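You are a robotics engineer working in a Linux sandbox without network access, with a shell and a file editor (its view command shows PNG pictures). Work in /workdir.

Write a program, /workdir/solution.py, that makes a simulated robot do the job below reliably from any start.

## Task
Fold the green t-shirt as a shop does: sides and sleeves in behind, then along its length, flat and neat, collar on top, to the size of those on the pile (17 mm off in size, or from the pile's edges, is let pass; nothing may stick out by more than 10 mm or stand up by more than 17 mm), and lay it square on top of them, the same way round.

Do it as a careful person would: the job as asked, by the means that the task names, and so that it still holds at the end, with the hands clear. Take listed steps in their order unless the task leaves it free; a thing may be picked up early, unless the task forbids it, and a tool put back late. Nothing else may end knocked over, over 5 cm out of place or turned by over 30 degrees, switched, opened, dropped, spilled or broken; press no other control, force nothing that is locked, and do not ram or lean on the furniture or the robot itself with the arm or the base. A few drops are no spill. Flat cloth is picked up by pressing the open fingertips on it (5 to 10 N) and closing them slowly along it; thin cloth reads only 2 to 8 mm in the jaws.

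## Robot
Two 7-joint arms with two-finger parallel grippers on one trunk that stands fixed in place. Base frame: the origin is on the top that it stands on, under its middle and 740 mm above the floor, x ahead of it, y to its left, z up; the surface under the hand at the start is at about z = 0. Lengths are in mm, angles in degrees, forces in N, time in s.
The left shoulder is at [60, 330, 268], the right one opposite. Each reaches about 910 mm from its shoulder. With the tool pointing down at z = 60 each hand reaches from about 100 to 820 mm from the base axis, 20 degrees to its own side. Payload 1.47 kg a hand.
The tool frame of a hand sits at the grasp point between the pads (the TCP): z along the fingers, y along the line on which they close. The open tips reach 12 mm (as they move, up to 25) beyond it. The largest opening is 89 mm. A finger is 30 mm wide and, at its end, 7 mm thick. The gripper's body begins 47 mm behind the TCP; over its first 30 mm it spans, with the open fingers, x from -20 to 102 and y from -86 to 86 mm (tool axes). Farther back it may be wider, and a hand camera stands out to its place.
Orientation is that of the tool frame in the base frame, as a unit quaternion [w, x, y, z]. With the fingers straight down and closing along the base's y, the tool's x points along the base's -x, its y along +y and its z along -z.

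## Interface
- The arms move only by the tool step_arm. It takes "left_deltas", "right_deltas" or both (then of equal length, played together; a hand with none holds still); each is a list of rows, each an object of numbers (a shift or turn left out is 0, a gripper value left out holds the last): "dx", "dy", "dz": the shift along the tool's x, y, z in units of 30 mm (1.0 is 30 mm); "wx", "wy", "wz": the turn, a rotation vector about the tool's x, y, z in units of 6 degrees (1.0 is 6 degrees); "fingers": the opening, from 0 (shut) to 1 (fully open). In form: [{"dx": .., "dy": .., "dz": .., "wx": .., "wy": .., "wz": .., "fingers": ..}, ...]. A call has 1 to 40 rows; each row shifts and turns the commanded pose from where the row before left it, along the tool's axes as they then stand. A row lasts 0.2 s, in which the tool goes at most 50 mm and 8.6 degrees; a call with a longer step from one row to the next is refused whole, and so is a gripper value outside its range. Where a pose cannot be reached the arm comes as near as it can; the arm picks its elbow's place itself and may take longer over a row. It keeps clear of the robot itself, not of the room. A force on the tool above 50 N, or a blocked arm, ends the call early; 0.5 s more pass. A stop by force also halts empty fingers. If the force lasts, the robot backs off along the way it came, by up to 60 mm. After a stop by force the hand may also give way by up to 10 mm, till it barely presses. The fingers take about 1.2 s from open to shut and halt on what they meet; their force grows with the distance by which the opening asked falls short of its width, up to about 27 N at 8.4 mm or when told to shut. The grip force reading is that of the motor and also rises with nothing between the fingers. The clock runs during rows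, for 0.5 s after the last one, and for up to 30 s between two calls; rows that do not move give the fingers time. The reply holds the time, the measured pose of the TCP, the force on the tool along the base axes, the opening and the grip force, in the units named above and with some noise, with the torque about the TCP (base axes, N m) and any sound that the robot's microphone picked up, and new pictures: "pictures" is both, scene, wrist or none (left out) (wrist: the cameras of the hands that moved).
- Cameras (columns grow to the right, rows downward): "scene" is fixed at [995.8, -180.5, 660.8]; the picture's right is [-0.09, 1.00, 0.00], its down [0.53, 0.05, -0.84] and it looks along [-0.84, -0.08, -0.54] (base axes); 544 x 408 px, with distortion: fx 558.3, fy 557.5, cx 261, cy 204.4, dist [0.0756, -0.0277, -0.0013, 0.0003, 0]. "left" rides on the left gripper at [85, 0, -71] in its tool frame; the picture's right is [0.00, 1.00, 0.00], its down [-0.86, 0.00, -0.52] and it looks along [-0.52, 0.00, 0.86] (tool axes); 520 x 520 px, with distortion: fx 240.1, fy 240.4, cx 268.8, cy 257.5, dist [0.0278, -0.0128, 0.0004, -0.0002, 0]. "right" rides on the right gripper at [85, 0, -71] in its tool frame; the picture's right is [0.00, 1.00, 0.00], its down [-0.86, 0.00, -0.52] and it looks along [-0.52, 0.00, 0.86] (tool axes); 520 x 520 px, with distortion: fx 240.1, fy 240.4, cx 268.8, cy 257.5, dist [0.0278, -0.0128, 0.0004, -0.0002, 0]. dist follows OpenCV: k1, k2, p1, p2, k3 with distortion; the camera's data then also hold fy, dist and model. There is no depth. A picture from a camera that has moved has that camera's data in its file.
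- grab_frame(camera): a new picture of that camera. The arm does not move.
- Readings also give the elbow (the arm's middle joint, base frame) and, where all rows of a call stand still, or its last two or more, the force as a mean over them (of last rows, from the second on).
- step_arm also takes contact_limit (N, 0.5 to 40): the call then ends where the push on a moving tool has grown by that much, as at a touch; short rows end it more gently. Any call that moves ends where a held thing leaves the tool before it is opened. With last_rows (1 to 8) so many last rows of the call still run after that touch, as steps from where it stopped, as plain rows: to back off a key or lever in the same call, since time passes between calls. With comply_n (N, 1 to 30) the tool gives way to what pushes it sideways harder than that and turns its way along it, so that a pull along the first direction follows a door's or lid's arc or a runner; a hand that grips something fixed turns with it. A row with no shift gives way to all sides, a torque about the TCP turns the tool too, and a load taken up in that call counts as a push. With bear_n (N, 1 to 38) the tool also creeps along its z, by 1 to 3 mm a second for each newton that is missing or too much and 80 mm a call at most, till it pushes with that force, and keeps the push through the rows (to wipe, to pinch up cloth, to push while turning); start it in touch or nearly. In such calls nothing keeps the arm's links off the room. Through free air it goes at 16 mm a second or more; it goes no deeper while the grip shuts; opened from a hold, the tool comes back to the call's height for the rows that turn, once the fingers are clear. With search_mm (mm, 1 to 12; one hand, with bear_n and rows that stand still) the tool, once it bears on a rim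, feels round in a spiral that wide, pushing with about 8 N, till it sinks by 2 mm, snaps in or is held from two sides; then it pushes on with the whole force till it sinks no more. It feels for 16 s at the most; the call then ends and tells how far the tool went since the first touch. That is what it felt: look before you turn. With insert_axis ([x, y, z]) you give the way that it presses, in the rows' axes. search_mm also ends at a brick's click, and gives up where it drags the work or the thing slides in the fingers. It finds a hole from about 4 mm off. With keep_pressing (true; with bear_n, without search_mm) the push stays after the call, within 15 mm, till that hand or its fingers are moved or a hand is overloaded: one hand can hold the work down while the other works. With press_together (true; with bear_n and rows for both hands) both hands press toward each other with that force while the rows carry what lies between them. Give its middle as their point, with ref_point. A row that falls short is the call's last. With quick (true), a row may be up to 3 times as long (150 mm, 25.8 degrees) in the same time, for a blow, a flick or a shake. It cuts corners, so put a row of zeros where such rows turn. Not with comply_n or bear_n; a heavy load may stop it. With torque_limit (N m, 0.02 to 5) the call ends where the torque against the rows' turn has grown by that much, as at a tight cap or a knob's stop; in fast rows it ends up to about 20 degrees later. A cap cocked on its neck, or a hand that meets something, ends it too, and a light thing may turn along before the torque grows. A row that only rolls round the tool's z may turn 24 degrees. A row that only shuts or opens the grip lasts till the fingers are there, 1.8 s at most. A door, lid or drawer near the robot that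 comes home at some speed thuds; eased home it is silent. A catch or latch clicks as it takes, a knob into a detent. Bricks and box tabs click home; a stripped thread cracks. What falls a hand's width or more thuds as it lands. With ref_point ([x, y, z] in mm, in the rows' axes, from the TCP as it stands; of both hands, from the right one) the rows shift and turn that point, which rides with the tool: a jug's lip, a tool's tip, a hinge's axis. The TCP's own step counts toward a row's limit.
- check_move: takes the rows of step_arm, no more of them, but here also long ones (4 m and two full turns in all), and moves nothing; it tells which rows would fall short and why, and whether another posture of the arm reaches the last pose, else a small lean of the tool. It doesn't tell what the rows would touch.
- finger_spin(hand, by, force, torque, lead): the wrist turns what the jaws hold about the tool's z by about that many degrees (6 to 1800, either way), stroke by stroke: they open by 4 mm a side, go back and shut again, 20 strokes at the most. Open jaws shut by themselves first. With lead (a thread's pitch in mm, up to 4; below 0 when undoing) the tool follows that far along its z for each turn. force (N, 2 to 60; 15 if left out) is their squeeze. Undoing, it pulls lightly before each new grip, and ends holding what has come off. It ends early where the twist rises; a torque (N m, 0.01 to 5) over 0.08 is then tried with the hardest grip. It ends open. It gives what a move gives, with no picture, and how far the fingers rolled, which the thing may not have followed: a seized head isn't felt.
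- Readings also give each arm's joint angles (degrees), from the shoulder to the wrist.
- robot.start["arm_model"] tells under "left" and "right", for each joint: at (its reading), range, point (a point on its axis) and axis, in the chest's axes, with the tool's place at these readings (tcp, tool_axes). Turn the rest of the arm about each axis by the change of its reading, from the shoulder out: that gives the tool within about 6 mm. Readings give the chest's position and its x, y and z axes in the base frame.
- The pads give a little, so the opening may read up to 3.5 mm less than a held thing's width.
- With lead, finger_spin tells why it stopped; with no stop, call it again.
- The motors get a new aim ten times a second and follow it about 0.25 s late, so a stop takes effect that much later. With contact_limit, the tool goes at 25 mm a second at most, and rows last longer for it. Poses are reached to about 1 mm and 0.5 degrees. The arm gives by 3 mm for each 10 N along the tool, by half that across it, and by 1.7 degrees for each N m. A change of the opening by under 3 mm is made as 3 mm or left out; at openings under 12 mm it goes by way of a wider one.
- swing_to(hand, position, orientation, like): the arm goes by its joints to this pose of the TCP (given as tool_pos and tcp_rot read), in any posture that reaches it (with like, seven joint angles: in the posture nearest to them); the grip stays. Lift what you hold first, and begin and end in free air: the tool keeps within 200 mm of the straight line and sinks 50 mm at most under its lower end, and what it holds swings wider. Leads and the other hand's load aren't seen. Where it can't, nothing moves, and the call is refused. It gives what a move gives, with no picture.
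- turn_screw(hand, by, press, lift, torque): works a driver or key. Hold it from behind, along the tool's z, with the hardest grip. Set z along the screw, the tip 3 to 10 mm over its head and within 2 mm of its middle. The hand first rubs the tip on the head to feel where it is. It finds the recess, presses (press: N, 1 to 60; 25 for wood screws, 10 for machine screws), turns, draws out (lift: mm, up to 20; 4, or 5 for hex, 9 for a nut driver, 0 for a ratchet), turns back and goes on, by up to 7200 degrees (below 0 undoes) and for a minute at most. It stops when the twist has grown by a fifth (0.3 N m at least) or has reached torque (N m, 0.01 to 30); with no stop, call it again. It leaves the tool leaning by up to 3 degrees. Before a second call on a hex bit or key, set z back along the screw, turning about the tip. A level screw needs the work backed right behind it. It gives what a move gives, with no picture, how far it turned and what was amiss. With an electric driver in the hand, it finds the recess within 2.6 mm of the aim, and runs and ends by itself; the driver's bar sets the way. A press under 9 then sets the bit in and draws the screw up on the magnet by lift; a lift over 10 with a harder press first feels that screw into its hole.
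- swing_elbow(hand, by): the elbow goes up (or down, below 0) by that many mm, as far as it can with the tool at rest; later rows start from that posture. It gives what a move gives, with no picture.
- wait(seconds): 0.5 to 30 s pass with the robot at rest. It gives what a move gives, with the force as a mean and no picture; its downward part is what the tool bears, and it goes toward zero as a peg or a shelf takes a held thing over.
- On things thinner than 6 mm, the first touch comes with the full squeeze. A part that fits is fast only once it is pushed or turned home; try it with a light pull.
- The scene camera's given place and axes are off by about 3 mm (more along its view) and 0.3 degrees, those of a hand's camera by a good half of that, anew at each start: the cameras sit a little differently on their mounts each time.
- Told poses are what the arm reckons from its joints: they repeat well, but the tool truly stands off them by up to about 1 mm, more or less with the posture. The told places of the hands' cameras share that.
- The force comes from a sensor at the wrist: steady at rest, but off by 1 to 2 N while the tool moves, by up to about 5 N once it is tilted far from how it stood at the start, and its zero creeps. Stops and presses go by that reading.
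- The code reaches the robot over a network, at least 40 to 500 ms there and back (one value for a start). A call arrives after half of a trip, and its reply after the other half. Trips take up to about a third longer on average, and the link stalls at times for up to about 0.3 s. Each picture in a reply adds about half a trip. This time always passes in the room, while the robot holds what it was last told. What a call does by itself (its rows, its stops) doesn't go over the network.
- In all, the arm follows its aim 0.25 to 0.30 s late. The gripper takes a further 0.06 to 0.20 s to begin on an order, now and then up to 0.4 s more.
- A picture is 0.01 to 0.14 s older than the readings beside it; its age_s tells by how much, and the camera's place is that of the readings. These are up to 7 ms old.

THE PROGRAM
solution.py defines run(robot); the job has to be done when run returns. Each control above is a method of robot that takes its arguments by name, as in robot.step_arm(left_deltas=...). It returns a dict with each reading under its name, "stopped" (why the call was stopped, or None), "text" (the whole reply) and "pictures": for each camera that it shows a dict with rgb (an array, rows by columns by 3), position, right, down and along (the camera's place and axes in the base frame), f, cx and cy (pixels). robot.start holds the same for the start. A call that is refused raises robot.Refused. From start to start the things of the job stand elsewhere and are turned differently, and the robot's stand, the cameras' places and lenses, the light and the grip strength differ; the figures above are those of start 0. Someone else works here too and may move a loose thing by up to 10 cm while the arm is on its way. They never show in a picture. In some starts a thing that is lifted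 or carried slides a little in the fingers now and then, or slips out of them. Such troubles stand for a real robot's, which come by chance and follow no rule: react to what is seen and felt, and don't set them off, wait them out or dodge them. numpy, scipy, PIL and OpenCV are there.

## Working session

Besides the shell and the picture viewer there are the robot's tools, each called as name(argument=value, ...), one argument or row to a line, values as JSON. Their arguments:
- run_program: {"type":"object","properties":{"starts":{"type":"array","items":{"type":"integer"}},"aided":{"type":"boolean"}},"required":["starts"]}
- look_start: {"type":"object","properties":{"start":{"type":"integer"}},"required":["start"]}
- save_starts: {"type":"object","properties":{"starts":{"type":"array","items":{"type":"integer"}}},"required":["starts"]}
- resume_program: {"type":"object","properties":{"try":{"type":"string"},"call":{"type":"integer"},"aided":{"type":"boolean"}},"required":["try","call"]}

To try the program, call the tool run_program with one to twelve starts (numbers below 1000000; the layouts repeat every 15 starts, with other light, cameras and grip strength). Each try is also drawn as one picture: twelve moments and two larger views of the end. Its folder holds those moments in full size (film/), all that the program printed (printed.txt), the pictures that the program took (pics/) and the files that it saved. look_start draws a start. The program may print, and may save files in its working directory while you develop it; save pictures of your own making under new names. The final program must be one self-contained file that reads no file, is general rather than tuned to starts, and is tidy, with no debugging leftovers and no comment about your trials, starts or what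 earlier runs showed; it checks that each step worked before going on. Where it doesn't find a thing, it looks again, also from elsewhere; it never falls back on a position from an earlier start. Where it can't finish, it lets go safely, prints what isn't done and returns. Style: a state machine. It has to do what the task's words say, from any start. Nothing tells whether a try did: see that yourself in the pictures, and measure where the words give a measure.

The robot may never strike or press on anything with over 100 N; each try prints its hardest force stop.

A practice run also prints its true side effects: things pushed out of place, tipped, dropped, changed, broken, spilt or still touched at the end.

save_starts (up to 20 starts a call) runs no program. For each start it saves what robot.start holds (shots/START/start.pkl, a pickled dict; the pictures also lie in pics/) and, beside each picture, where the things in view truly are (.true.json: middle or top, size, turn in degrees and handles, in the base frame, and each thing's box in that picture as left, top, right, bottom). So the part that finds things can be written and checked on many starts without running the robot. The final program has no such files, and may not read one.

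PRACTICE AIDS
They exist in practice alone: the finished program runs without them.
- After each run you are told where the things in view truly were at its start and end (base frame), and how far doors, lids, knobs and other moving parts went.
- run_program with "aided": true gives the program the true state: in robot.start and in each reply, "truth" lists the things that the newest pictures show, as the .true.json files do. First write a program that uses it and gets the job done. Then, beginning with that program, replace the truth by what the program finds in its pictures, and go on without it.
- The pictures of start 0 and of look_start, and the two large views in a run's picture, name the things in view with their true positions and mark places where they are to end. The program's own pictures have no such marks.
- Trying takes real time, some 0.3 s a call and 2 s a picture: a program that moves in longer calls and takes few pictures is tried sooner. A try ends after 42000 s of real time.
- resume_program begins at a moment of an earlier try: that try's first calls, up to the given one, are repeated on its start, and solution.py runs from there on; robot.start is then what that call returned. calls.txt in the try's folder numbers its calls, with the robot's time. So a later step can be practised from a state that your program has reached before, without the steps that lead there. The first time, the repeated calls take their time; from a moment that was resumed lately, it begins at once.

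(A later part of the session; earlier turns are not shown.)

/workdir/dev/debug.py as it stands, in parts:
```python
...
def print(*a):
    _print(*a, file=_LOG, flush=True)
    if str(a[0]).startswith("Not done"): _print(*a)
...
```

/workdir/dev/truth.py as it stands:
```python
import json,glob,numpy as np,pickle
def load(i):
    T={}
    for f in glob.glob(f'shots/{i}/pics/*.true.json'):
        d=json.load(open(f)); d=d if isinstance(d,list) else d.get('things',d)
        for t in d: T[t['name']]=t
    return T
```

```bash
cd /workdir; cat src/c_arms.py src/d_plan.py
```

```text
# ---------------------------------------------------------------- moving

HANDS = ("left", "right")
OTHER = {"left": "right", "right": "left"}
BASE = {"left": 60 + 330j, "right": 60 - 330j}
MAST = 0j
SHOULDER_HEIGHT = 268
TIP = 24.5              # from the TCP to the ends of the nearly shut fingers
WRIST = 271.5           # from the fingertips back to the wrist ...
WRIST_OFFSET = 76       # ... which lies this far off the tool's axis
FULL_OPENING = 89
EMPTY = 1.5             # shut fingers that read less hold nothing


class Stuck(Exception):
    """The job can't go on."""


class Dropped(Exception):
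    """The cloth has left the fingers."""


def pose(point, z, yaw, lean=0j):
    """A hand's pose: its fingertips, the way that its camera stands out, and the fingers' lean."""
    return np.array([point.real, point.imag, z, yaw, lean.real, lean.imag])


def spot(poses):
    return poses[..., 0] + 1j * poses[..., 1]


def raised(poses, by):
    return poses + np.array([0, 0, by, 0, 0, 0])


def tilt(lean):
    return Rotation.from_rotvec([lean.imag, -lean.real, 0], degrees=True).as_matrix()


def tool_frame(p):
    x = heading(p[3])
    axes = tilt(complex(*p[4:])) @ np.array([[x.real, x.imag, 0], [x.imag, -x.real, 0], [0, 0, -1]])
    return p[:3] - TIP * axes[:, 2], axes


def finger_direction(poses):
    """Its level part and its upward part."""
    lean = np.radians(poses[..., 4]) + 1j * np.radians(poses[..., 5])
    return lean * np.sinc(abs(lean) / np.pi), -np.cos(abs(lean))


def wrist_spot(poses):
    return spot(poses) - WRIST * finger_direction(poses)[0]


def twist(hand, poses):
    """About how far the last joint is turned."""
    return poses[..., 3] - bearing(wrist_spot(poses) - BASE[hand])


def strain(hand, poses):
    """How far poses lie outside easy reach, or too near the mast or the other arm's base."""
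    level, up = finger_direction(poses)
    tip, wrist = spot(poses), wrist_spot(poses)
    out, height = wrist - BASE[hand], poses[..., 2] - WRIST * up - SHOULDER_HEIGHT
    along = (out * level.conj()).real + height * up
    span = np.hypot(along, np.sqrt(abs(out) ** 2 + height ** 2 - along ** 2) - WRIST_OFFSET)
    total = excess(span - 620) + excess(175 - span) + excess(195 - abs(out))
    for post, distance in ((BASE[OTHER[hand]], 210), (MAST, 165)):
        total = total + excess(distance - np.minimum(abs(tip - post), abs(wrist - post)))
    return total


def eased(hand, p, direction=None):
    """The pose, leant in this direction (else along the arm) no more than its reach calls for."""
    direction = heading(bearing(spot(p) - BASE[hand])) if direction is None else direction
    leans = np.arange(-26, 27)
    options = p + np.outer(leans, [0, 0, 0, 0, direction.real, direction.imag])
    return options[np.argmin(strain(hand, options) + abs(leans))]


def untwisted(hand, way, step=180):
    """The way with its yaws turned by the multiple of step that suits the last joint best."""
    way = np.array(way)
    turn = twist(hand, way)
    way[..., 3] -= step * round((turn.max() + turn.min()) / 2 / step)
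    return way


def resampled(ways, step, turn):
    """The hands' ways cut, in time with each other, into rows of at most this shift and turn."""
    cost = 1e-6
    for way in ways.values():
        shift = np.linalg.norm(np.diff([tool_frame(p)[0] for p in way], axis=0), axis=1)
        cost = np.maximum(cost, np.maximum(shift / step, np.linalg.norm(np.diff(way[:, 3:], axis=0), axis=1) / turn))
    marks = np.concatenate([[0], np.cumsum(cost)])
    rows = np.linspace(0, marks[-1], int(np.ceil(marks[-1])) + 1)[1:]
    return {hand: np.column_stack([np.interp(rows, marks, column) for column in way.T]) for hand, way in ways.items()}


class Arms:
    """Moves the hands by poses, and keeps the newest readings."""

    def __init__(self, robot):
        self.robot = robot
        self.readings = dict(robot.start)

    def call(self, control, **arguments):
        reply = getattr(self.robot, control)(**arguments)
        self.readings.update(reply)
        return reply

    def tool(self, hand):
        w, x, y, z = self.readings[hand + "_tcp_rot"]
        return np.array(self.readings[hand + "_tool_pos"], float), Rotation.from_quat([x, y, z, w]).as_matrix()

    def pose(self, hand):
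        position, axes = self.tool(hand)
        x, y, z = axes[:, 2]
        lean = heading(bearing(complex(x, y))) * np.degrees(np.arccos(min(-z, 1)))
        tip = position + TIP * axes[:, 2]
        p = pose(complex(*tip[:2]), tip[2], bearing(complex(*(tilt(lean).T @ axes[:, 0])[:2])), lean)
        last_joint = self.readings[hand + "_joint angles"][6] * (1 if hand == "left" else -1)
        p[3] += 360 * round((last_joint - twist(hand, p)) / 360)
        return p

    def holds(self, hand):
        return self.readings[hand + "_finger_gap"] > EMPTY

    def rows(self, hand, path, opening):
        position, axes = self.tool(hand)
        for p in path:
            next_position, next_axes = tool_frame(p)
            shift = axes.T @ (next_position - position) / 30
            turn = Rotation.from_matrix(axes.T @ next_axes).as_rotvec(degrees=True) / 6
            row = dict(zip(("dx", "dy", "dz", "wx", "wy", "wz"), map(float, (*shift, *turn))))
            yield row if opening is None else {**row, "fingers": opening / FULL_OPENING}
            position, axes = next_position, next_axes

    def go(self, ways, step=40, turn=8, opening=None, carrying=False, **options):
        """Take each hand along its way. A call that ends early is taken up where it ended."""
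        paths = resampled({hand: np.vstack([self.pose(hand), way]) for hand, way in ways.items()}, step, turn)
        total, done, hitches = len(next(iter(paths.values()))), 0, 0
        while done < total:
            end = min(done + 40, total)
            rows = {hand + "_deltas": list(self.rows(hand, path[done:end], opening)) for hand, path in paths.items()}
            reply = self.call("step_arm", **rows, **options)
            if carrying and not all(map(self.holds, ways)):
                raise Dropped
            errors = np.array([self.pose(hand) - path[end - 1] for hand, path in paths.items()])
            if not reply["stopped"] and abs(spot(errors)).max() < 12 and abs(errors[:, 3:]).max() < 6:
                done = end
                continue
            hitches += 1
            if hitches > 3 or (reply["stopped"] and "left the tool" not in reply["stopped"]):
                raise Stuck(reply["stopped"] or "a hand can't get to where it is needed")
            if not reply["stopped"]:
                self.lift_elbows(ways)
            row = re.search(r"row (\d+)", reply["stopped"] or reply["text"])
            done = min(done + int(row[1]), end) - 1 if row else end - 1

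    def travel(self, targets, opening=None):
        """Go through free air, round each arm's own base and at the greater of the two heights."""
        ways = {}
        for hand, target in targets.items():
            start = self.pose(hand)
            share = np.linspace(0, 1, 9)
            way = start + np.outer(share, target - start)
            first, last = spot(start) - BASE[hand], spot(target) - BASE[hand]
            arc = BASE[hand] + first * (last / first) ** share
            way[:, 0], way[:, 1] = arc.real, arc.imag
            way[:, 2] = start[2] + (target[2] - start[2]) * (np.sqrt(share) if target[2] > start[2] else share ** 2)
            ways[hand] = np.array([eased(hand, p) for p in way[1:-1]] + [target])
        self.go(ways, step=45, opening=opening)
        self.lift_elbows(targets)

    def lift_elbows(self, hands):
        for hand in hands:
            self.call("swing_elbow", hand=hand, by=100)

    def rise(self, hands, by, **options):
        self.go({hand: raised(self.pose(hand), by) for hand in hands}, **options)

    def fingers(self, hands, openings, **options):
        rows = [{"fingers": float(opening / FULL_OPENING)} for opening in openings]
        self.call("step_arm", **{hand + "_deltas": rows for hand in hands}, **options)

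    def press(self, poses, opening, force):
        """Come down on cloth whose top is about at these poses, and bear on it."""
        self.go({hand: [raised(p, 35), p] for hand, p in poses.items()}, step=30, opening=opening)
        self.fingers(poses, [opening] * 6, bear_n=force)

    def pinch(self, poses, opening):
        """Gather the cloth between the fingers. Tells whether each hand has it."""
        self.press(poses, opening, PINCH_FORCE)
        self.fingers(poses, [*np.arange(opening - 9, 9, -9), 0, 0], bear_n=PINCH_FORCE)
        return all(map(self.holds, poses))

    def pictures(self, hands):
        return [self.call("grab_frame", camera=hand)["pictures"][hand] for hand in hands]


# ---------------------------------------------------------------- planning

PINCH_FORCE = 7
TUCK_OPENING = 34
TUCK_PINCHES = (25 + 78j, 395 + 81j)    # at the hem and at the shoulder
TUCK_TAUT = 3                           # each hand pulls outward by this much
# Share of the shift to the work place, distance in from the fold line, height.
TUCK_WAY = ((0, 3, 32), (0.35, 68, 108), (0.7, 135, 158), (1, 195, 190), (1, 174, 162),
            (1, 140, 124), (1, 85, 86), (1, 35, 46), (1, -3, 8))
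HALVE_OPENING = 44
HALVE_PINCH = 211 + 62j
HALVE_TAUT = 1.06
HALVE_LEAN = 18                         # keeps the two wrists apart
# Distance toward the collar, height. So low, the shoulders stay on the table and keep their folds.
HALVE_WAY = ((0, 36), (50, 120), (130, 136), (-15, 136), (-105, 41), (-125, 12))
STAGE_DISTANCE = 268                    # from the pile's centre, on its collar side
LAY_OPENING = 40
LAY_HEIGHT = 160


def stage_for(pile):
    return pile.moved(STAGE_DISTANCE)


class Room:
    """The part of the table that is known to be free, from the things that lie and stand on it."""

    def __init__(self, shirt, pile):
        self.pile = pile
        self.posts = np.array([*BASE.values(), MAST])
        known = np.concatenate([shirt(box(LENGTH, SPAN) + LENGTH / 2), pile(FOOTPRINT), stage_for(pile)(FOOTPRINT), self.posts])
        self.bounds = spatial.ConvexHull(np.column_stack([known.real, known.imag])).equations

    def beyond(self, points):
        points = np.asarray(points)[..., None]
        return (points.real * self.bounds[:, 0] + points.imag * self.bounds[:, 1] + self.bounds[:, 2]).max(-1)

    def cloth_cost(self, points):
        """How much cloth at these points would brush something or leave the known table."""
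        local = self.pile.local(points)
        along, across = abs(local.real) - PILE_LENGTH / 2, abs(local.imag) - PILE_WIDTH / 2
        to_pile = np.hypot(excess(along), excess(across)) + np.minimum(np.maximum(along, across), 0)
        to_post = abs(points[..., None] - self.posts).min(-1) - 55
        return excess(20 - np.minimum(to_pile, to_post)).max(-1) + 0.4 * excess(self.beyond(points)).max(-1)

    def hand_cost(self, ways):
        """How awkward the ways are, and how far they take a hand toward a possible wall."""
        total = 0
        for hand, way in ways.items():
            camera = spot(way) - 100 * finger_direction(way)[0] + 115 * heading(way[..., 3])
            outside = np.maximum(self.beyond(wrist_spot(way)), self.beyond(camera) - 50)
            turn = abs(twist(hand, way))
            total += np.max(strain(hand, way) + 0.6 * excess(outside) + 2 * excess(turn - 150) + 0.02 * turn)
        if len(ways) == 2:
            left, right = (wrist_spot(ways[hand]) for hand in HANDS)
            apart = np.maximum(Place(BASE["right"], bearing(right - BASE["right"])).local(left).imag,
                               -Place(BASE["left"], bearing(left - BASE["left"])).local(right).imag)
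            total += 0.3 * np.max(excess(100 - apart) + 10 * excess(-apart))
        return total


def hem_and_collar_hands(shirt):
    return HANDS[::-1] if heading(shirt.angle).imag > 0 else HANDS


def far_side(shirt):
    """The side of the shirt, 1 or -1, that is farther from the arms' bases."""
    return max((1, -1), key=lambda side: min(abs(shirt(t + 100j * side) - base)
                                             for t in (0, LENGTH / 2, LENGTH) for base in BASE.values()))


def tuck_ways(shirt, goal, side):
    """From the pinch on, how the hands tuck this side under and leave the shirt at the goal."""
    ways = {}
    for hand, pinch, taut in zip(hem_and_collar_hands(shirt), TUCK_PINCHES, (-TUCK_TAUT, TUCK_TAUT)):
        way = [pose(shirt(pinch.real + 1j * side * pinch.imag), 0, shirt.angle)]
        for share, inward, z in TUCK_WAY:
            local = pinch.real + taut + 1j * side * (pinch.imag - inward)
            way.append((1 - share) * pose(shirt(local), z, shirt.angle) + share * pose(goal(local), z, goal.angle))
        ways[hand] = untwisted(hand, way)
    return ways


def halve_ways(strip, room):
    """From the pinch on, how the hands roll the lower half in under the upper one."""
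    def way(hand, side, facing):
        steps = [(0, 0, 1)] + [(t, z, HALVE_TAUT) for t, z in HALVE_WAY]
        return untwisted(hand, [pose(strip(HALVE_PINCH.real + t + 1j * side * taut * HALVE_PINCH.imag), z, strip.angle + facing,
                                     -1j * side * HALVE_LEAN * heading(strip.angle)) for t, z, taut in steps], 360)

    return min(({"left": way("left", side, facing), "right": way("right", -side, facing)}
                for side in (1, -1) for facing in (90, -90)), key=room.hand_cost)


def work_place(shirt, side, room):
    """Where the first tuck should leave the shirt, for all the folds to be in reach."""
    outline = rim(ONE_SIDE_IN[side], 20)[0]

    def place(v):
        return shirt.moved(v[0] + 1j * side * v[1] + LENGTH / 2 * (1 - heading(v[2] / 4)), v[2] / 4)

    def cost(v):
        goal = place(v)
        folds = tuck_ways(shirt, goal, side), tuck_ways(goal, goal, -side), halve_ways(goal, room)
        shift = 0.002 * (v[0] ** 2 + v[2] ** 2) + 0.0003 * (v[1] - 30) ** 2
        return sum(map(room.hand_cost, folds)) + 2 * room.cloth_cost(goal(outline)) + shift

    first = np.array([0, 80, 0])
    simplex = np.vstack([first, first + np.diag([40, 60, 30])])
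    return place(optimize.minimize(cost, first, method="Nelder-Mead", options=dict(initial_simplex=simplex, xatol=1, fatol=0.1)).x)


def slide_places(packet, goal, room):
    """Places through which the folded shirt slides to the goal without brushing anything."""
    outline = rim(PACKET, 15)[0]
    shift = goal.origin - packet.origin
    knots = np.linspace(0, 1, 5)
    straight = np.array([packet.origin.real, packet.origin.imag, packet.angle]) \
        + np.outer(knots, [shift.real, shift.imag, wrap(goal.angle - packet.angle)])

    def path(v):
        return straight + np.pad(v.reshape(-1, 3), ((1, 1), (0, 0))) * [1, 1, 0.4]

    def cost(v):
        x, y, angle = (np.interp(np.linspace(0, 1, 33), knots, column)[:, None] for column in path(v).T)
        return np.mean(room.cloth_cost(Place(x + 1j * y, angle)(outline)) ** 2) + 0.001 * np.sum(v ** 2)

    return [Place(x + 1j * y, angle) for x, y, angle in path(optimize.minimize(cost, np.zeros(9), method="Powell", tol=0.01).x)]


def lay_way(hand, packet, length, pile):
    """From the pinch to the release, how one hand draws the folded shirt onto the pile."""
    grip = -(length - LAY_OPENING) / 2
    end = -length / 2 + LAY_OPENING - 12
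    pile = Place(pile.origin, packet.angle + wrap(pile.angle - packet.angle))
    steps = [(packet, grip, 0), (packet, grip + 10, 41), (packet, grip + 30, LAY_HEIGHT), (pile, end + 115, LAY_HEIGHT),
             (pile, end + 20, PILE_TOP + 34), (pile, end, PILE_TOP + 14), (pile, end - 12, PILE_TOP + 14)]
    return untwisted(hand, [eased(hand, pose(place(t), z, place.angle + 90)) for place, t, z in steps])


def look_pose(hand, point, z, room=None):
    """A pose from which the hand's camera looks straight down on this point."""
    outward = bearing(point - BASE[hand])
    options = [pose(point + (25 + back) * heading(yaw) + aside, z + 255, yaw, 22 * heading(yaw))
               for yaw in outward + np.arange(-120, 121, 30) for back in (0, -50)
               for aside in np.array([0, 50]) * heading(outward)]

    def cost(p):
        return (room.hand_cost({hand: p}) if room else strain(hand, p)) + 0.1 * abs(spot(p) - point - 25 * heading(p[3]))

    return min(options, key=cost)


def rest_pose(hand):
    outward = 20 if hand == "left" else -20
    return pose(BASE[hand] + 310 * heading(outward), 300, outward)
```

```bash
cd /workdir; cat src/e_job.py; cat dev/build.py; cat dev/debug.py
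```

```text
# ---------------------------------------------------------------- the job

MOST_VISITS = 8     # to any one state


class Job:
    """Each state is a method that does one step and returns the next state."""

    def __init__(self, robot):
        self.arms = Arms(robot)
        self.sighting = list(robot.start["pictures"].values())
        self.shirt = self.pile = self.room = None
        self.side = 1           # the side that is tucked first
        self.hand = "left"      # the hand that takes the folded shirt to the pile
        self.length = self.width = 0

    def look_at(self, hand, point, z):
        """A view from straight above a point."""
        target = look_pose(hand, point, z, self.room)
        if abs(spot(self.arms.pose(OTHER[hand])) - spot(target)) < 320:
            self.arms.travel({OTHER[hand]: rest_pose(OTHER[hand])})
        self.arms.travel({hand: target}, FULL_OPENING)
        return View(self.arms.pictures([hand]), z)

    def look_along(self):
        """A view of the whole shirt, from above both of its ends."""
        self.arms.travel({hand: eased(hand, untwisted(hand, pose(self.shirt(t + 30j * self.side), 280, self.shirt.angle)))
                          for hand, t in zip(hem_and_collar_hands(self.shirt), (55, 385))}, TUCK_OPENING)
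        return View(self.arms.pictures(HANDS), 6)

    def still_there(self, hands, outline, place, z):
        return agreement(View(self.arms.pictures(hands), z).green, outline, place, margin=22)[1] < 0.05

    def find_shirt(self):
        for point in (None, 350 + 0j, 350 + 350j, 350 - 350j):
            view = View(self.sighting, 3) if point is None else self.look_at("left" if point.imag > 0 else "right", point, 3)
            self.shirt = locate(view.green, OPEN, range(0, 360, 8), 0.35, 0.3)
            if self.shirt:
                self.side = far_side(self.shirt)
                return self.find_pile
        raise Stuck("the green shirt is not to be seen")

    def look_for_pile(self, first):
        points = [first, self.shirt(LENGTH + 230), self.shirt(-230), 450 + 550j, 450 - 550j, 120 + 600j, 120 - 600j]
        for point in points:
            for _ in range(2):
                hand = min(HANDS, key=lambda h: abs(point - BASE[h]))
                view = self.look_at(hand, point, PILE_TOP - 6)
                pile = locate_pile(view, 0.4, 0.15)
                if pile is None:
                    break
                if abs(pile.origin - point) < 50:
                    return pile
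                point = pile.origin
        raise Stuck("the pile is not to be seen")

    def find_pile(self):
        glimpse = locate(View(self.sighting, PILE_TOP - 6).blue, PILE, range(0, 360, 12), 0.22, 0.4)
        self.pile = self.look_for_pile(glimpse.origin if glimpse else self.shirt(LENGTH + 230))
        return self.inspect

    def inspect(self):
        """See how far the folding has got."""
        view = self.look_along()
        angles = self.shirt.angle + np.arange(-40, 41, 8)
        for outline, state in ((OPEN, self.tuck_first_side), (ONE_SIDE_IN[self.side], self.tuck_second_side), (STRIP, self.halve)):
            place = locate(view.green, outline, angles, 0.5, 0.12)
            if place:
                self.shirt = place
                return state
        raise Stuck("the shirt lies in no shape that can be folded on")

    def take(self, ways, opening, top, outline, z):
        """Pinch the shirt at the start of the ways and lift it a little. Tells whether that worked."""
        arms = self.arms
        arms.go({hand: [raised(way[0], 75)] for hand, way in ways.items()}, opening=opening)
        if not self.still_there(ways, outline, self.shirt, z):
            return False
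        if arms.pinch({hand: raised(way[0], top) for hand, way in ways.items()}, opening):
            try:
                arms.go({hand: way[1] for hand, way in ways.items()}, step=20, carrying=True)
                return True
            except Dropped:
                arms.go({hand: raised(way[0], top) for hand, way in ways.items()}, step=20)
        arms.fingers(ways, [opening] * 2)
        arms.rise(ways, 60)
        return False

    def tuck(self, side, goal, outline):
        arms, axis = self.arms, heading(self.shirt.angle)
        ways = {hand: np.array([eased(hand, p, axis) for p in way]) for hand, way in tuck_ways(self.shirt, goal, side).items()}
        if self.take(ways, TUCK_OPENING, 8, outline, 4):
            arms.go({hand: way[2:] for hand, way in ways.items()}, step=23, carrying=True)
            arms.fingers(HANDS, [22])
            arms.go({hand: way[-1] + pose(5j * side * axis, 37, 0) for hand, way in ways.items()}, step=35)
            self.shirt = goal
        return self.inspect

    def tuck_first_side(self):
        self.room = Room(self.shirt, self.pile)
        return self.tuck(self.side, work_place(self.shirt, self.side, self.room), OPEN)

    def tuck_second_side(self):
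        return self.tuck(-self.side, self.shirt, ONE_SIDE_IN[self.side])

    def halve(self):
        arms, strip, axis = self.arms, self.shirt, heading(self.shirt.angle)
        ways = {hand: np.array([eased(hand, p, axis) for p in way]) for hand, way in halve_ways(strip, self.room).items()}
        apart = {hand: spot(ways[hand][0] - ways[OTHER[hand]][0]) * 0.2 for hand in HANDS}
        arms.go({hand: ways[hand][0] + pose(apart[hand] + 40 * sign * axis, 170, 0)
                 for hand, sign in zip(hem_and_collar_hands(strip), (-1, 1))}, opening=HALVE_OPENING)
        arms.lift_elbows(HANDS)
        if not self.take(ways, HALVE_OPENING, 16, STRIP, 10):
            arms.go({hand: ways[hand][0] + pose(apart[hand] + 60 * sign * axis, 170, 0)
                     for hand, sign in zip(hem_and_collar_hands(strip), (-1, 1))})
            return self.inspect
        arms.go({hand: way[2:] for hand, way in ways.items()}, step=20, carrying=True)
        arms.fingers(HANDS, [40])
        arms.go({hand: [way[-1] + pose(10 * axis, 38, 0), way[-1] + pose(apart[hand] + 30 * axis, 130, 0)]
                 for hand, way in ways.items()}, step=35)
        self.shirt = strip.moved(HALVE_PINCH.real + HALVE_WAY[-1][0] + 95)
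        self.hand = min(HANDS, key=lambda hand: self.room.hand_cost(
            {hand: np.vstack([untwisted(hand, pose(self.shirt.origin, 10, strip.angle)),
                              lay_way(hand, stage_for(self.pile), PILE_LENGTH, self.pile)])}))
        arms.travel({hand: rest_pose(hand) for hand in HANDS})
        return self.stage

    def see_packet(self, view):
        place = locate(view.green, PACKET, self.shirt.angle + np.arange(-24, 25, 8), 0.4, 0.45)
        if place is None:
            raise Stuck("the folded shirt has lost its shape")
        self.shirt, self.length, self.width = measure(view.green, place)

    def push(self, places, z, force):
        """Bear on the folded shirt with open fingers and slide it through these places."""
        arms, hand = self.arms, self.hand
        way = untwisted(hand, [pose(place.origin, z, place.angle + SLIDE_YAW) for place in places])
        way = np.array([eased(hand, p, heading(p[3])) for p in way])
        arms.travel({hand: raised(way[0], 90)}, 80)
        arms.press({hand: way[0]}, 80, force)
        arms.go({hand: raised(way[1:], arms.pose(hand)[2] - z)}, step=22, turn=5, bear_n=force)
        arms.rise([hand], 50)

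    def stage(self):
        """Bring the folded shirt in line with the pile, on its collar side."""
        self.pile = self.room.pile = self.look_for_pile(self.pile.origin)
        self.see_packet(self.look_at(self.hand, self.shirt.origin, PACKET_EDGE))
        for _ in range(3):
            stage = stage_for(self.pile)
            offset = stage.local(self.shirt.origin)
            if -12 < offset.real < 40 and abs(offset.imag) < 15 and abs(wrap(self.shirt.angle - stage.angle)) < 6:
                return self.lay
            self.push(slide_places(self.shirt, stage, self.room), 12, 9)
            self.shirt = stage
            self.see_packet(self.look_at(self.hand, stage.origin, PACKET_EDGE))
        return self.stage

    def lay(self):
        arms, hand = self.arms, self.hand
        way = lay_way(hand, self.shirt, self.length, self.pile)
        arms.travel({hand: raised(way[0], 130)}, LAY_OPENING)
        if not self.take({hand: way}, LAY_OPENING, 22, PACKET, PACKET_EDGE):
            return self.stage
        arms.go({hand: way[2:-1]}, step=15, turn=5, carrying=True)
        arms.go({hand: way[-1]}, step=5, opening=LAY_OPENING)
        arms.rise([hand], 60)
        self.shirt = self.pile
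        return self.square

    def square(self):
        """Nudge the shirt till its edges are over the pile's."""
        for _ in range(3):
            self.see_packet(self.look_at(self.hand, self.pile.origin, PILE_TOP + PACKET_EDGE))
            goal = Place(self.pile.origin, self.shirt.angle + wrap(self.pile.angle - self.shirt.angle))
            if abs(goal(FOOTPRINT) - self.shirt(FOOTPRINT)).max() < SQUARE_ENOUGH:
                break
            self.push([self.shirt, goal], PILE_TOP + 12, 5)
        return self.pat

    def pat(self):
        arms, hand = self.arms, self.hand
        for local in PATS:
            p = pose(self.shirt(local), PILE_TOP + 22, self.shirt.angle + 90)
            p = eased(hand, untwisted(hand, p))
            if strain(hand, p) < 5 and abs(spot(p) - BASE[hand]) > 150:
                if arms.pose(hand)[2] > 150:
                    arms.travel({hand: raised(p, 60)}, 0)
                arms.press({hand: p}, 0, 12)
                arms.rise([hand], 35)
        return self.check

    def check(self):
        self.see_packet(self.look_at(self.hand, self.pile.origin, PILE_TOP + PACKET_EDGE))
        return None

    def withdraw(self):
        """Open the hands and take them clear."""
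        low = [hand for hand in HANDS if self.arms.pose(hand)[2] < 200]
        if low:
            self.arms.fingers(low, [TUCK_OPENING] * 3)
            self.arms.rise(low, 70)


SLIDE_YAW = 0
SQUARE_ENOUGH = 7
PATS = (-95, -95 + 35j, -95 + 66j, -95 - 35j, -95 - 66j, -65)


def run(robot):
    job = Job(robot)
    state, visits = job.find_shirt, Counter()
    try:
        job.arms.lift_elbows(HANDS)
        while state:
            visits[state] += 1
            if visits[state] > MOST_VISITS:
                raise Stuck("it has been tried too often")
            state = state()
    except (Stuck, Dropped, robot.Refused) as reason:
        print(f"Not done: stopped at '{state.__name__}': {reason}")
    job.withdraw()
import sys,glob,pickle,os
# build.py [final | variants.py] [starts...]
s=''.join(open(f).read() for f in sorted(glob.glob('src/?_*.py')))
a=sys.argv[1:]
if a[:1]!=['final']:
    s+=open('dev/debug.py').read()
    if a and a[0].endswith('.py'): s+=open(a.pop(0)).read()
    s+='\n_KEYS = '+repr({tuple(pickle.load(open(f'shots/{n}/start.pkl','rb'))['left_tool_pos']):i for i,n in enumerate(a)})+'\n'
open('solution.py','w').write(s); compile(s,'solution.py','exec')


# ================= development only
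import time as _time
_LOG = open("log.txt", "w"); _print = print; _D = dict(n=0, job=None, state="", t0=_time.time())
def print(*a):
    _print(*a, file=_LOG, flush=True)
    if str(a[0]).startswith("Not done"): _print(*a)
def _c(z): return f"({z.real:.0f},{z.imag:.0f})"
def _p(p): return "None" if p is None else f"{_c(p.origin)}@{p.angle:.1f}"
_look_down = look_down
_Vinit = View.__init__
def _vi(self, pictures, z):
    pictures = list(pictures); _Vinit(self, pictures, z); _D["pics"], _D["z"] = pictures, z
View.__init__ = _vi
def _save(tag, place, outline, big):
    num = den = 0
    for pic in _D["pics"]:
        top, f = _look_down(pic, _D["z"]); g, b, w = colours(top, f > 0); f = f * (0.01 + (g | b | w))
        num = num + top * f[..., None]; den = den + f
    top = num / (den[..., None] + 1e-15)
    k, o = (2.0, 223) if big else (1.0, 0)
    L = o + k * (np.arange(160, -160, -1)[:, None] + 1j * np.arange(150, -150, -1))
    im = np.dstack([sample(top[..., c], place(L)) for c in (2, 1, 0)]).astype(np.uint8)
    cv2.polylines(im, [np.int32(np.column_stack([150 - outline.imag / k, 160 - (outline.real - o) / k]))], True, (0, 255, 255))
    cv2.imwrite(f"top_{tag}.png", im); _D["n"] += 1; cv2.imwrite(f"seq_{_D['n']:02}_{tag}.png", im)
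def _truth(place, z=0):
    T = _D["job"].arms.readings.get("truth") or []
    s = ""
    for t in T:
        if "green" in t["name"]:
            f = lambda p: _c(place.local(complex(*p[:2])))
            s += f" own {''.join(f(p) for p in t['own_corners'])} neck {f(t['neck'])} top {t['top_z'] - z:.0f}"
        elif "blue" in t["name"] and z:
            s += f" blue {_c(place.local(complex(*t['centre'][:2])))}@{wrap(t['yaw'] + 90 - place.angle):.0f}"
    return s
_locate = locate
def locate(field, outline, angles, *a):
    p = refine(field, outline, search(field, outline, angles)); g = agreement(field, outline, p); r = _locate(field, outline, angles, *a)
    name = next((k for k, v in dict(open=OPEN, strip=STRIP, pile=PILE, packet=PACKET).items() if v is outline), "half")
    if r or _D["state"] != "inspect" or name == "strip":
        extra = ""
        if name in ("half", "strip"):
            S = np.arange(-130, 131)
            for t in (12, 100, 200, 300, 400):
                m = S[(sample(field, p(t + 1j * S)) > 0)]
                if len(m): extra += f" {m.min()}/{m.max()}"
        print(f"  FIT {name} {'ok' if r else 'NO'} {_p(p)} {g[0]:.2f}/{g[1]:.2f}{extra}", _truth(p) if name in ("half", "strip") else "")
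        if name != "packet": _save(name, p, outline, name != "pile")
    return r
_see = Job.see_packet
def _see_packet(self, view):
    on = _D["z"] > 40
    try:
        _see(self, view)
    finally:
        ref = self.pile if on else self.shirt
        tag = dict(stage="folded" if not _D.get("folded") else "staged", square="laid" if not _D.get("laid") else "end").get(_D["state"], "end"); _D[tag] = 1
        S = np.arange(-130, 131); prof = []
        for t in (-100, -50, 0, 40, 75):
            m = S[(sample(view.green, self.shirt(t + 1j * S)) > 0)]
            prof.append(int(np.ptp(m)) if len(m) else 0)
        tgt = self.pile if on else stage_for(self.pile)
        off = f"off {_c(tgt.local(self.shirt.origin))}@{wrap(self.shirt.angle - tgt.angle):.1f}" if tag != "folded" else ""
        print(f"  PACK {tag} {self.length:.0f}x{self.width:.0f} {prof} {off}", _truth(ref, 42 * on))
        _save(tag, ref, box(229, 189), False)
Job.see_packet = _see_packet
_still = Job.still_there
def _still_there(self, hands, outline, place, z):
    r = _still(self, hands, outline, place, z)
    g = agreement(View(_D["pics"], z).green, outline, place, 22)
    print(f"  {'still' if r else 'MOVED'} {g[0]:.2f}/{g[1]:.2f}"); return r
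Job.still_there = _still_there
_call = Arms.call
def _calld(self, control, **a):
    r = _call(self, control, **a)
    if r.get("stopped") and not re.search(r"row [123] .*left the tool", r["stopped"]): print("  STOP", control, r["stopped"][:150])
    for l in r["text"].split("\n"):
        if control != "swing_elbow" and ("out of reach" in l or "short by" in l): print("  SHORT", control, l[:220], [np.round(self.pose(h)).astype(int).tolist() for h in HANDS], [np.round(self.readings[h + "_joint angles"]).astype(int).tolist() for h in HANDS])
    return r
Arms.call = _calld
_pinch = Arms.pinch
def _pinchd(self, poses, opening):
    r = _pinch(self, poses, opening)
    print("  pinch" if r else "  EMPTY", [(round(float(self.pose(h)[2]), 1), self.readings[h + "_finger_gap"], round(self.readings[h + "_joint angles"][6]), round(float(twist(h, self.pose(h))))) for h in poses]); return r
Arms.pinch = _pinchd
def _state(name):
    f = getattr(Job, name)
    def g(self):
        _D["job"], _D["state"] = self, name
        print(f"[{self.arms.readings['clock']:.0f}|{_time.time() - _D['t0']:.0f}] {name}")
        return f(self)
    g.__name__ = name
    setattr(Job, name, g)
for _n in [n for n, f in vars(Job).items() if callable(f) and f.__code__.co_argcount == 1 and n not in ("look_along",)]:
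    _state(_n)
_run = run
def run(robot):
    import zlib
    V = VARIANTS[_KEYS.get(tuple(robot.start["left_tool_pos"]), zlib.crc32(str(robot.start["left_tool_pos"]).encode())) % len(VARIANTS)]
    print(V); globals().update(V)
    try:
        _run(robot)
    except Exception:
        import traceback; print("CRASH", traceback.format_exc()); raise
VARIANTS = [{}]
```

```bash
cd /workdir; ls runs | tail -5; cat runs/023_start4/log.txt | cut -c1-260 | tail -32; tail -12 runs/023_start4/calls.txt | cut -c1-200; cat dev/kin0.py; cat tmp/rep.py; cat tmp/seq.py
```

```text
022_start4
022_start8
023_start10
023_start4
023_start8
  pinch [(2.7, 3.6, 30, 34), (2.7, 4.4, 71, -59)]
[36|282] inspect
  FIT half ok (222,66)@318.5 0.99/0.01 -130/80 -130/82 -130/82 -130/80 -130/79  own (5,10)(3,-165)(347,-252)(340,-71) neck (434,0) top 19
[40|287] tuck_second_side
  still 0.81/0.00
  pinch [(2.8, 4.0, 33, 28), (2.8, 4.8, 62, -52)]
[61|454] inspect
  FIT strip ok (217,63)@317.8 1.00/0.00 -85/92 -86/89 -88/87 -86/83 -84/88  own (2,35)(6,-14)(346,73)(341,-62) neck (433,-2) top 21
[65|459] halve
  STOP step_arm stopped in row 12 (right hand): the arm was blocked (upper arm on something outside); the commanded pose is now the measured one
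Not done: stopped at 'halve': stopped in row 12 (right hand): the arm was blocked (upper arm on something outside); the commanded pose is now the measured one
[69|461] withdraw
  STOP step_arm stopped in row 2 (right hand): the arm was blocked (upper arm on something outside); the commanded pose is now the measured one
CRASH Traceback (most recent call last):
  File "solution.py", line 891, in run
    _run(robot)
    ~~~~^^^^^^^
  File "solution.py", line 788, in run
    job.withdraw()
    ~~~~~~~~~~~~^^
  File "solution.py", line 880, in g
    return f(self)
  File "solution.py", line 768, in withdraw
    self.arms.rise(low, 70)
    ~~~~~~~~~~~~~~^^^^^^^^^
  File "solution.py", line 389, in rise
    self.go({hand: raised(self.pose(hand), by) for hand in hands}, **options)
    ~~~~~~~^^^^^^^^^^^^^^^^^^^^^^^^^^^^^^^^^^^^^^^^^^^^^^^^^^^^^^^^^^^^^^^^^^
  File "solution.py", line 363, in go
    raise Stuck(reply["stopped"] or "a hand can't get to where it is needed")
<run_path>.Stuck: stopped in row 2 (right hand): the arm was blocked (upper arm on something outside); the commanded pose is now the measured one

32 53.9 s step_arm
33 59.1 s step_arm
34 60.3 s step_arm
35 61.3 s step_arm
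36 63.4 s step_arm
37 64.4 s swing_elbow
38 65.3 s swing_elbow
39 65.4 s grab_frame
40 65.5 s grab_frame
41 69.4 s step_arm
42 71.0 s step_arm
43 71.8 s step_arm
import numpy as np
from scipy.spatial.transform import Rotation as Rot
def rot(a, t):
    K=np.array([[0,-a[2],a[1]],[a[2],0,-a[0]],[-a[1],a[0],0]]); return np.eye(3)+np.sin(t)*K+(1-np.cos(t))*K@K
class Arm:
    def __init__(s,start,h):
        m=start['arm_model'][h]; c=np.array(start['chest position'])
        s.at=np.radians(m['at']); s.P=np.array(m['point'])+c; s.A=np.array(m['axis']); s.A/=np.linalg.norm(s.A,axis=1)[:,None]
        s.tcp=np.array(m['tcp'])+c; s.R=np.array(m['tool_axes']).T; s.lim=np.radians(m['range'])
    def fk(s,q):
        R=np.eye(3); t=np.zeros(3); P=[];A=[]
        for i in range(7):
            P.append(R@s.P[i]+t); A.append(R@s.A[i])
            r=rot(s.A[i],q[i]-s.at[i]); t=t+R@(s.P[i]-r@s.P[i]); R=R@r
        return R@s.tcp+t,R@s.R,np.array(P),np.array(A)
    def ik(s,q,p,R,W=np.ones(7),it=8):
        for _ in range(it):
            p0,R0,P,A=s.fk(q)
            e=np.concatenate([(p-p0)/300,Rot.from_matrix(R@R0.T).as_rotvec()])
            if np.linalg.norm(e)<1e-4: break
            J=np.vstack([np.cross(A,p0-P).T/300,A.T])
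            q=q+W*(J.T@np.linalg.solve(J*W@J.T+1e-5*np.eye(6),e))
        return q
import sys,re,glob,os,cv2,numpy as np
run=sys.argv[1]; tags=sys.argv[2].split(','); pat=sys.argv[3] if len(sys.argv)>3 else 'RECT|LOC|stopped|OFF'
ds=sorted(glob.glob(f'runs/{run}_start*'),key=lambda d:int(d.split('start')[1]))
for d in ds:
    L=open(d+'/log.txt').read().replace('np.float64','').split('\n')
    print('==',d[14:],L[0])
    for l in L[1:]:
        if re.search(pat,l): print('   ',re.sub(r'\s+',' ',l).replace(', ',',')[:260])
rows=[]
for k in range(0,len(ds),5):
  for tag in tags:
    r=[]
    for d in ds[k:k+5]:
        f=f'{d}/top_{tag}.png'
        im=cv2.imread(f) if os.path.exists(f) else np.zeros((320,300,3),np.uint8)
        im=cv2.resize(im,(270,288)); cv2.putText(im,d[14:],(225,280),0,0.5,(0,255,255)); r.append(im)
    while len(r)<5: r.append(r[0]*0)
    rows.append(np.hstack(r))
cv2.imwrite('tmp/a.png',np.vstack(rows))
import sys,glob,cv2,numpy as np
rows=[]
for d in sys.argv[1:]:
    fs=[f for f in sorted(glob.glob(f'runs/{d}/seq_*.png')) if 'pile' not in f and 'open' not in f][:6]
    r=[]
    for f in fs:
        im=cv2.resize(cv2.imread(f),(240,256)); cv2.putText(im,d[9:]+' '+f.split('seq_')[1][:-4],(3,12),0,.45,(255,255,255)); r.append(im)
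    r+= [np.zeros((256,240,3),np.uint8)]*(6-len(r)); rows.append(np.hstack(r))
cv2.imwrite('tmp/a.png',np.vstack(rows))
```

```bash
cd /workdir; cut -c1-220 runs/023_start8/log.txt | head -24; cut -c1-220 runs/023_start10/log.txt | head -40; cat tmp/ptest.py; ls runs/023_start4 runs/023_start4/film
```

```text
{}
[2|1] find_shirt
  FIT open ok (319,-446)@91.2 0.94/0.01 
[2|2] find_pile
  FIT pile ok (218,113)@332.2 0.92/0.00 
  FIT pile ok (220,116)@331.6 0.89/0.00 
[10|9] inspect
  FIT open ok (319,-448)@91.1 0.99/0.00 
[16|14] tuck_first_side
  still 0.53/0.02
  pinch [(3.1, 4.0, 73, -73), (2.5, 4.0, -49, -40)]
[42|221] inspect
  FIT half ok (467,-421)@89.2 0.90/0.07 -67/130 -72/130 -77/130 -80/130 -84/130  own (5,168)(10,11)(352,73)(351,247) neck (431,-1) top 20
[46|226] tuck_second_side
  MOVED 0.73/0.11
[49|230] inspect
  FIT half ok (468,-421)@89.3 0.89/0.10 -65/130 -71/130 -77/130 -79/130 -82/130  own (5,169)(9,11)(352,73)(351,247) neck (431,-1) top 20
[55|235] tuck_second_side
  MOVED 0.73/0.11
[58|238] inspect
  FIT half ok (468,-421)@89.3 0.89/0.10 -64/130 -71/130 -78/130 -81/130 -82/130  own (5,169)(10,11)(352,73)(351,247) neck (431,-1) top 20
[64|243] tuck_second_side
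  MOVED 0.75/0.10
[68|247] inspect
{}
[2|1] find_shirt
  FIT open ok (329,-133)@92.7 0.92/0.01 
[2|2] find_pile
  FIT pile ok (243,505)@26.7 0.80/0.03 
  FIT pile ok (238,506)@24.9 0.94/0.00 
[11|10] inspect
  FIT open ok (325,-130)@92.8 0.98/0.01 
[16|14] tuck_first_side
  still 0.47/0.00
  pinch [(2.6, 4.7, -57, 59), (2.8, 4.0, -77, -77)]
[38|178] inspect
  FIT half ok (431,-145)@95.8 0.99/0.01 -77/130 -80/130 -83/130 -85/130 -81/130  own (2,159)(8,-1)(348,72)(346,248) neck (433,4) top 19
[42|182] tuck_second_side
  still 0.55/0.01
  pinch [(2.5, 3.6, -59, 61), (2.8, 4.3, -67, -64)]
[64|362] inspect
  FIT strip ok (421,-145)@96.3 1.00/0.00 -83/86 -83/83 -84/84 -86/83 -83/86  own (4,16)(4,-16)(346,70)(341,-58) neck (433,3) top 21
[67|367] halve
  still 0.72/0.00
  pinch [(8.6, 6.5, 30, 34), (7.8, 7.2, 100, -56)]
[102|617] stage
  FIT pile ok (239,506)@25.0 0.95/0.00 
  FIT packet ok (405,40)@96.1 0.99/0.01 
  PACK folded 227x194 [171, 182, 192, 190, 187]   own (-16,28)(-7,-8)(34,47)(30,-60) neck (103,4) top 39
  FIT packet ok (484,609)@26.7 0.99/0.01 
  PACK staged 234x186 [173, 177, 183, 184, 186] off (-1,-10)@1.7  own (-14,30)(-8,0)(40,50)(33,-53) neck (108,7) top 38
[131|757] lay
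  MOVED 0.50/0.08
[136|761] stage
  FIT pile ok (239,505)@25.0 0.95/0.00 
  FIT packet ok (484,609)@26.5 0.99/0.01 
  PACK staged 234x187 [173, 178, 184, 185, 185] off (-1,-10)@1.5  own (-14,30)(-8,0)(40,51)(33,-52) neck (108,8) top 38
[145|768] lay
  MOVED 0.53/0.07
[150|772] stage
  FIT pile ok (239,505)@25.0 0.95/0.00 
  FIT packet ok (484,609)@26.6 0.99/0.00 
  PACK staged 234x187 [173, 178, 183, 185, 184] off (-1,-9)@1.5  own (-14,30)(-8,-0)(39,50)(33,-53) neck (107,7) top 38
[159|779] lay
import sys,time,os; sys.path.insert(0,'dev')
from truth import *
exec(''.join(open(f'src/{f}.py').read() for f in 'a_geometry b_vision c_arms d_plan'.split()))
ims=[]
def draw(im,pts,col,closed=True): cv2.polylines(im,[np.int32(np.column_stack([(900-np.imag(pts))/5,(850-np.real(pts))/5]))],closed,col,1,cv2.LINE_AA)
for i in range(15):
    T=load(i); g=T['green t-shirt']; c=np.array(g['own_corners']); hem=complex(*((c[0]+c[1])[:2]/2)); sh=Place(hem,bearing(complex(*g['neck'][:2])-hem))
    b=T.get('folded blue t-shirt') or dict(centre=[65,541],yaw=-67); pile=Place(complex(*b['centre'][:2]),wrap(b['yaw']+90))
    t=time.time(); room=Room(sh,pile); side=far_side(sh); w=work_place(sh,side,room)
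    F=tuck_ways(sh,w,side),tuck_ways(w,w,-side),halve_ways(w,room)
    pk=w.moved(HALVE_PINCH.real+HALVE_WAY[-1][0]+95); S=slide_places(pk,stage_for(pile),room)
    hc={h:room.hand_cost({h:np.vstack([untwisted(h,pose(pk.origin,10,w.angle)),lay_way(h,stage_for(pile),229,pile)])}) for h in HANDS}; H=min(hc,key=hc.get)
    print(i,side,np.round(sh.local(w(223))-223),round(w.angle-sh.angle),[round(room.hand_cost(f)) for f in F],[round(max(strain(h,x).max() for h,x in f.items())) for f in F],round(room.cloth_cost(w(rim(ONE_SIDE_IN[side],20)[0]))),'tw',[round(abs(twist(h,x)).max()) for h,x in F[2].items()],H,round(hc[H]),'slide',[round(room.cloth_cost(p(rim(PACKET,15)[0]))) for p in S],f'{time.time()-t:.1f}s')
    im=np.full((190,360,3),255,np.uint8)
    if hem.real<150 and sh.angle<0: draw(im,np.array([900-380j,-100+620j]),(0,0,0)); draw(im,np.array([400-870j,-200-270j]),(0,0,0))
    else: draw(im,np.array([638+900j,638-900j]),(0,0,0))
    draw(im,sh(OPEN),(180,220,180)); draw(im,w(ONE_SIDE_IN[side]),(0,160,0)); draw(im,pile(PILE),(255,0,0))
    for a,b in zip(S,S[1:]):
        for k in (0,.5): draw(im,Place(a.origin*(1-k)+b.origin*k,a.angle*(1-k)+b.angle*k)(PACKET),(0,170,255))
    draw(im,S[-1](PACKET),(0,0,255))
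    for p in room.posts: draw(im,p+60*heading(np.arange(0,360,30)),(0,0,0))
    for h,x in F[2].items(): draw(im,wrist_spot(x),(255,0,255) if h=='left' else (128,128,0),False)
    cv2.putText(im,str(i),(3,15),0,.5,(0,0,0)); ims.append(im)
ims.append(ims[0]*0)
cv2.imwrite('tmp/a.png',np.vstack([np.hstack(ims[k:k+4]) for k in range(0,16,4)]))
runs/023_start4:
calls.txt
film
film.png
log.txt
pics
printed.txt
seq_01_open.png
seq_02_pile.png
seq_03_pile.png
seq_04_open.png
seq_05_half.png
seq_06_strip.png
solution.py
top_half.png
top_open.png
top_pile.png
top_strip.png

runs/023_start4/film:
00_0s.png
01_7s.png
02_13s.png
03_20s.png
04_28s.png
05_34s.png
06_46s.png
07_53s.png
08_59s.png
09_64s.png
10_71s.png
11_72s.png
```

View /workdir/runs/023_start4/film.png

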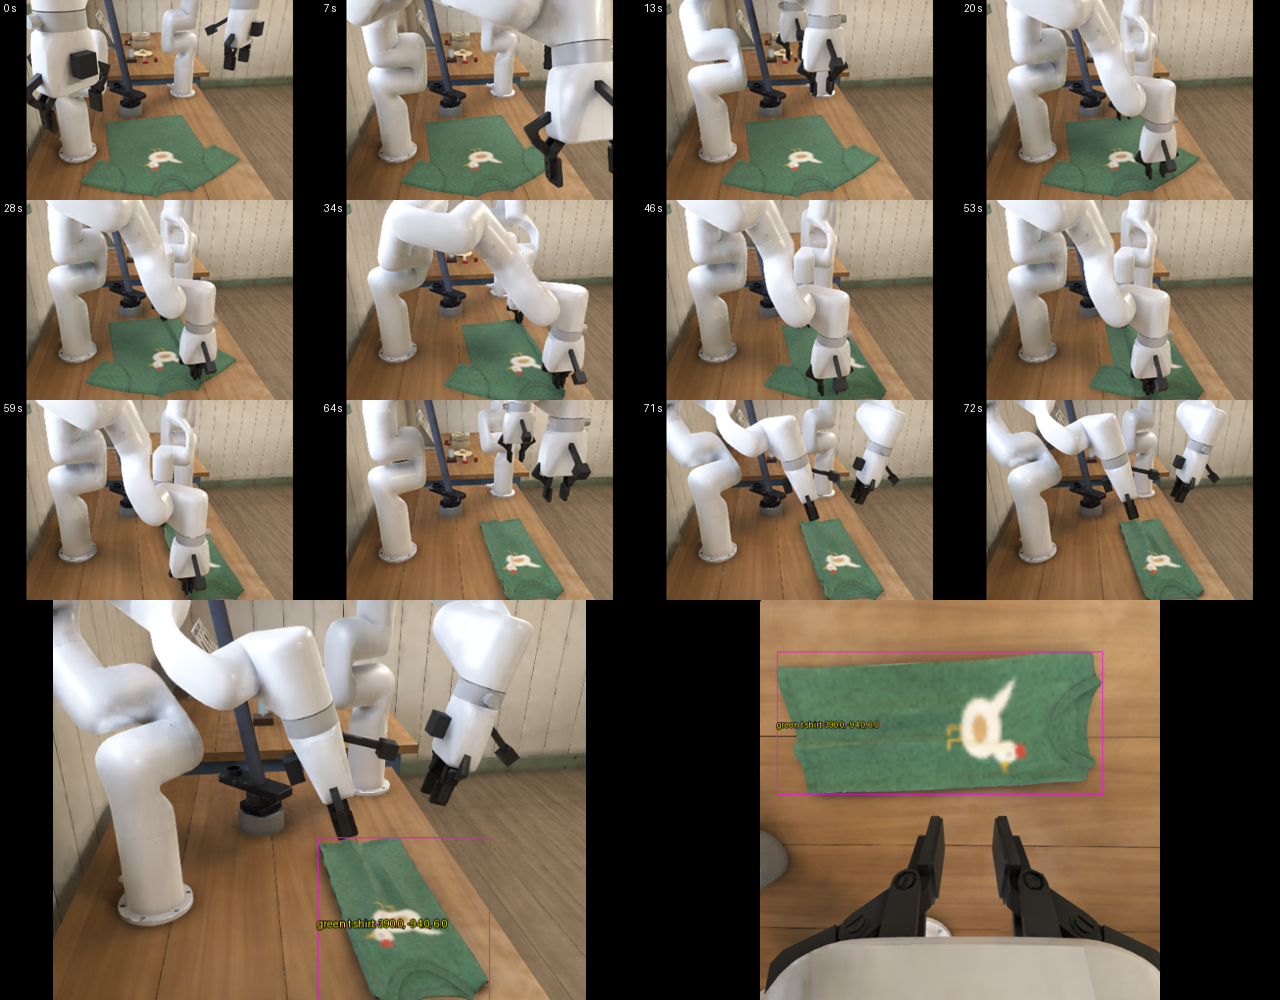

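```bash
cd /workdir; cat dev/truth.py; python3 - <<'E'
import pickle,numpy as np
s=pickle.load(open('shots/4/start.pkl','rb'))
for h in ('left','right'):
    m=s['arm_model'][h]
    for k,v in m.items(): print(h,k,np.round(np.array(v),2).tolist())
print([k for k in s])
E
```

```text
import json,glob,numpy as np,pickle
def load(i):
    T={}
    for f in glob.glob(f'shots/{i}/pics/*.true.json'):
        d=json.load(open(f)); d=d if isinstance(d,list) else d.get('things',d)
        for t in d: T[t['name']]=t
    return T
left at [30.23, 10.6, 11.77, 87.46, -2.2, 82.17, -137.81]
left range [[-175.0, 175.0], [-116.0, 118.0], [-175.0, 175.0], [-3.0, 181.0], [-175.0, 175.0], [-95.0, 178.0], [-175.0, 175.0]]
left point [[60.0, 330.0, 0.0], [60.0, 330.0, 0.0], [106.6, 302.9, 288.0], [144.8, 268.2, 278.6], [406.4, 35.8, 308.6], [406.4, 35.8, 308.6], [462.8, -15.1, 211.6]]
left axis [[0.0, 0.0, -1.0], [0.5, 0.86, 0.0], [-0.16, 0.09, -0.98], [0.67, 0.74, -0.04], [-0.74, 0.66, 0.14], [0.67, 0.74, 0.0], [-0.0, -0.0, 1.0]]Traceback (most recent call last):
    return bound(*args, **kwds)
numpy._core._exceptions._UFuncOutputCastingError: Cannot cast ufunc 'multiply' output from dtype('float64') to dtype('bool') with casting rule 'same_kind'

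During handling of the above exception, another exception occurred:

Traceback (most recent call last):
  File "<stdin>", line 5, in <module>
numpy._core._exceptions._UFuncOutputCastingError: Cannot cast ufunc 'multiply' output from dtype('float64') to dtype('bool') with casting rule 'same_kind'
```

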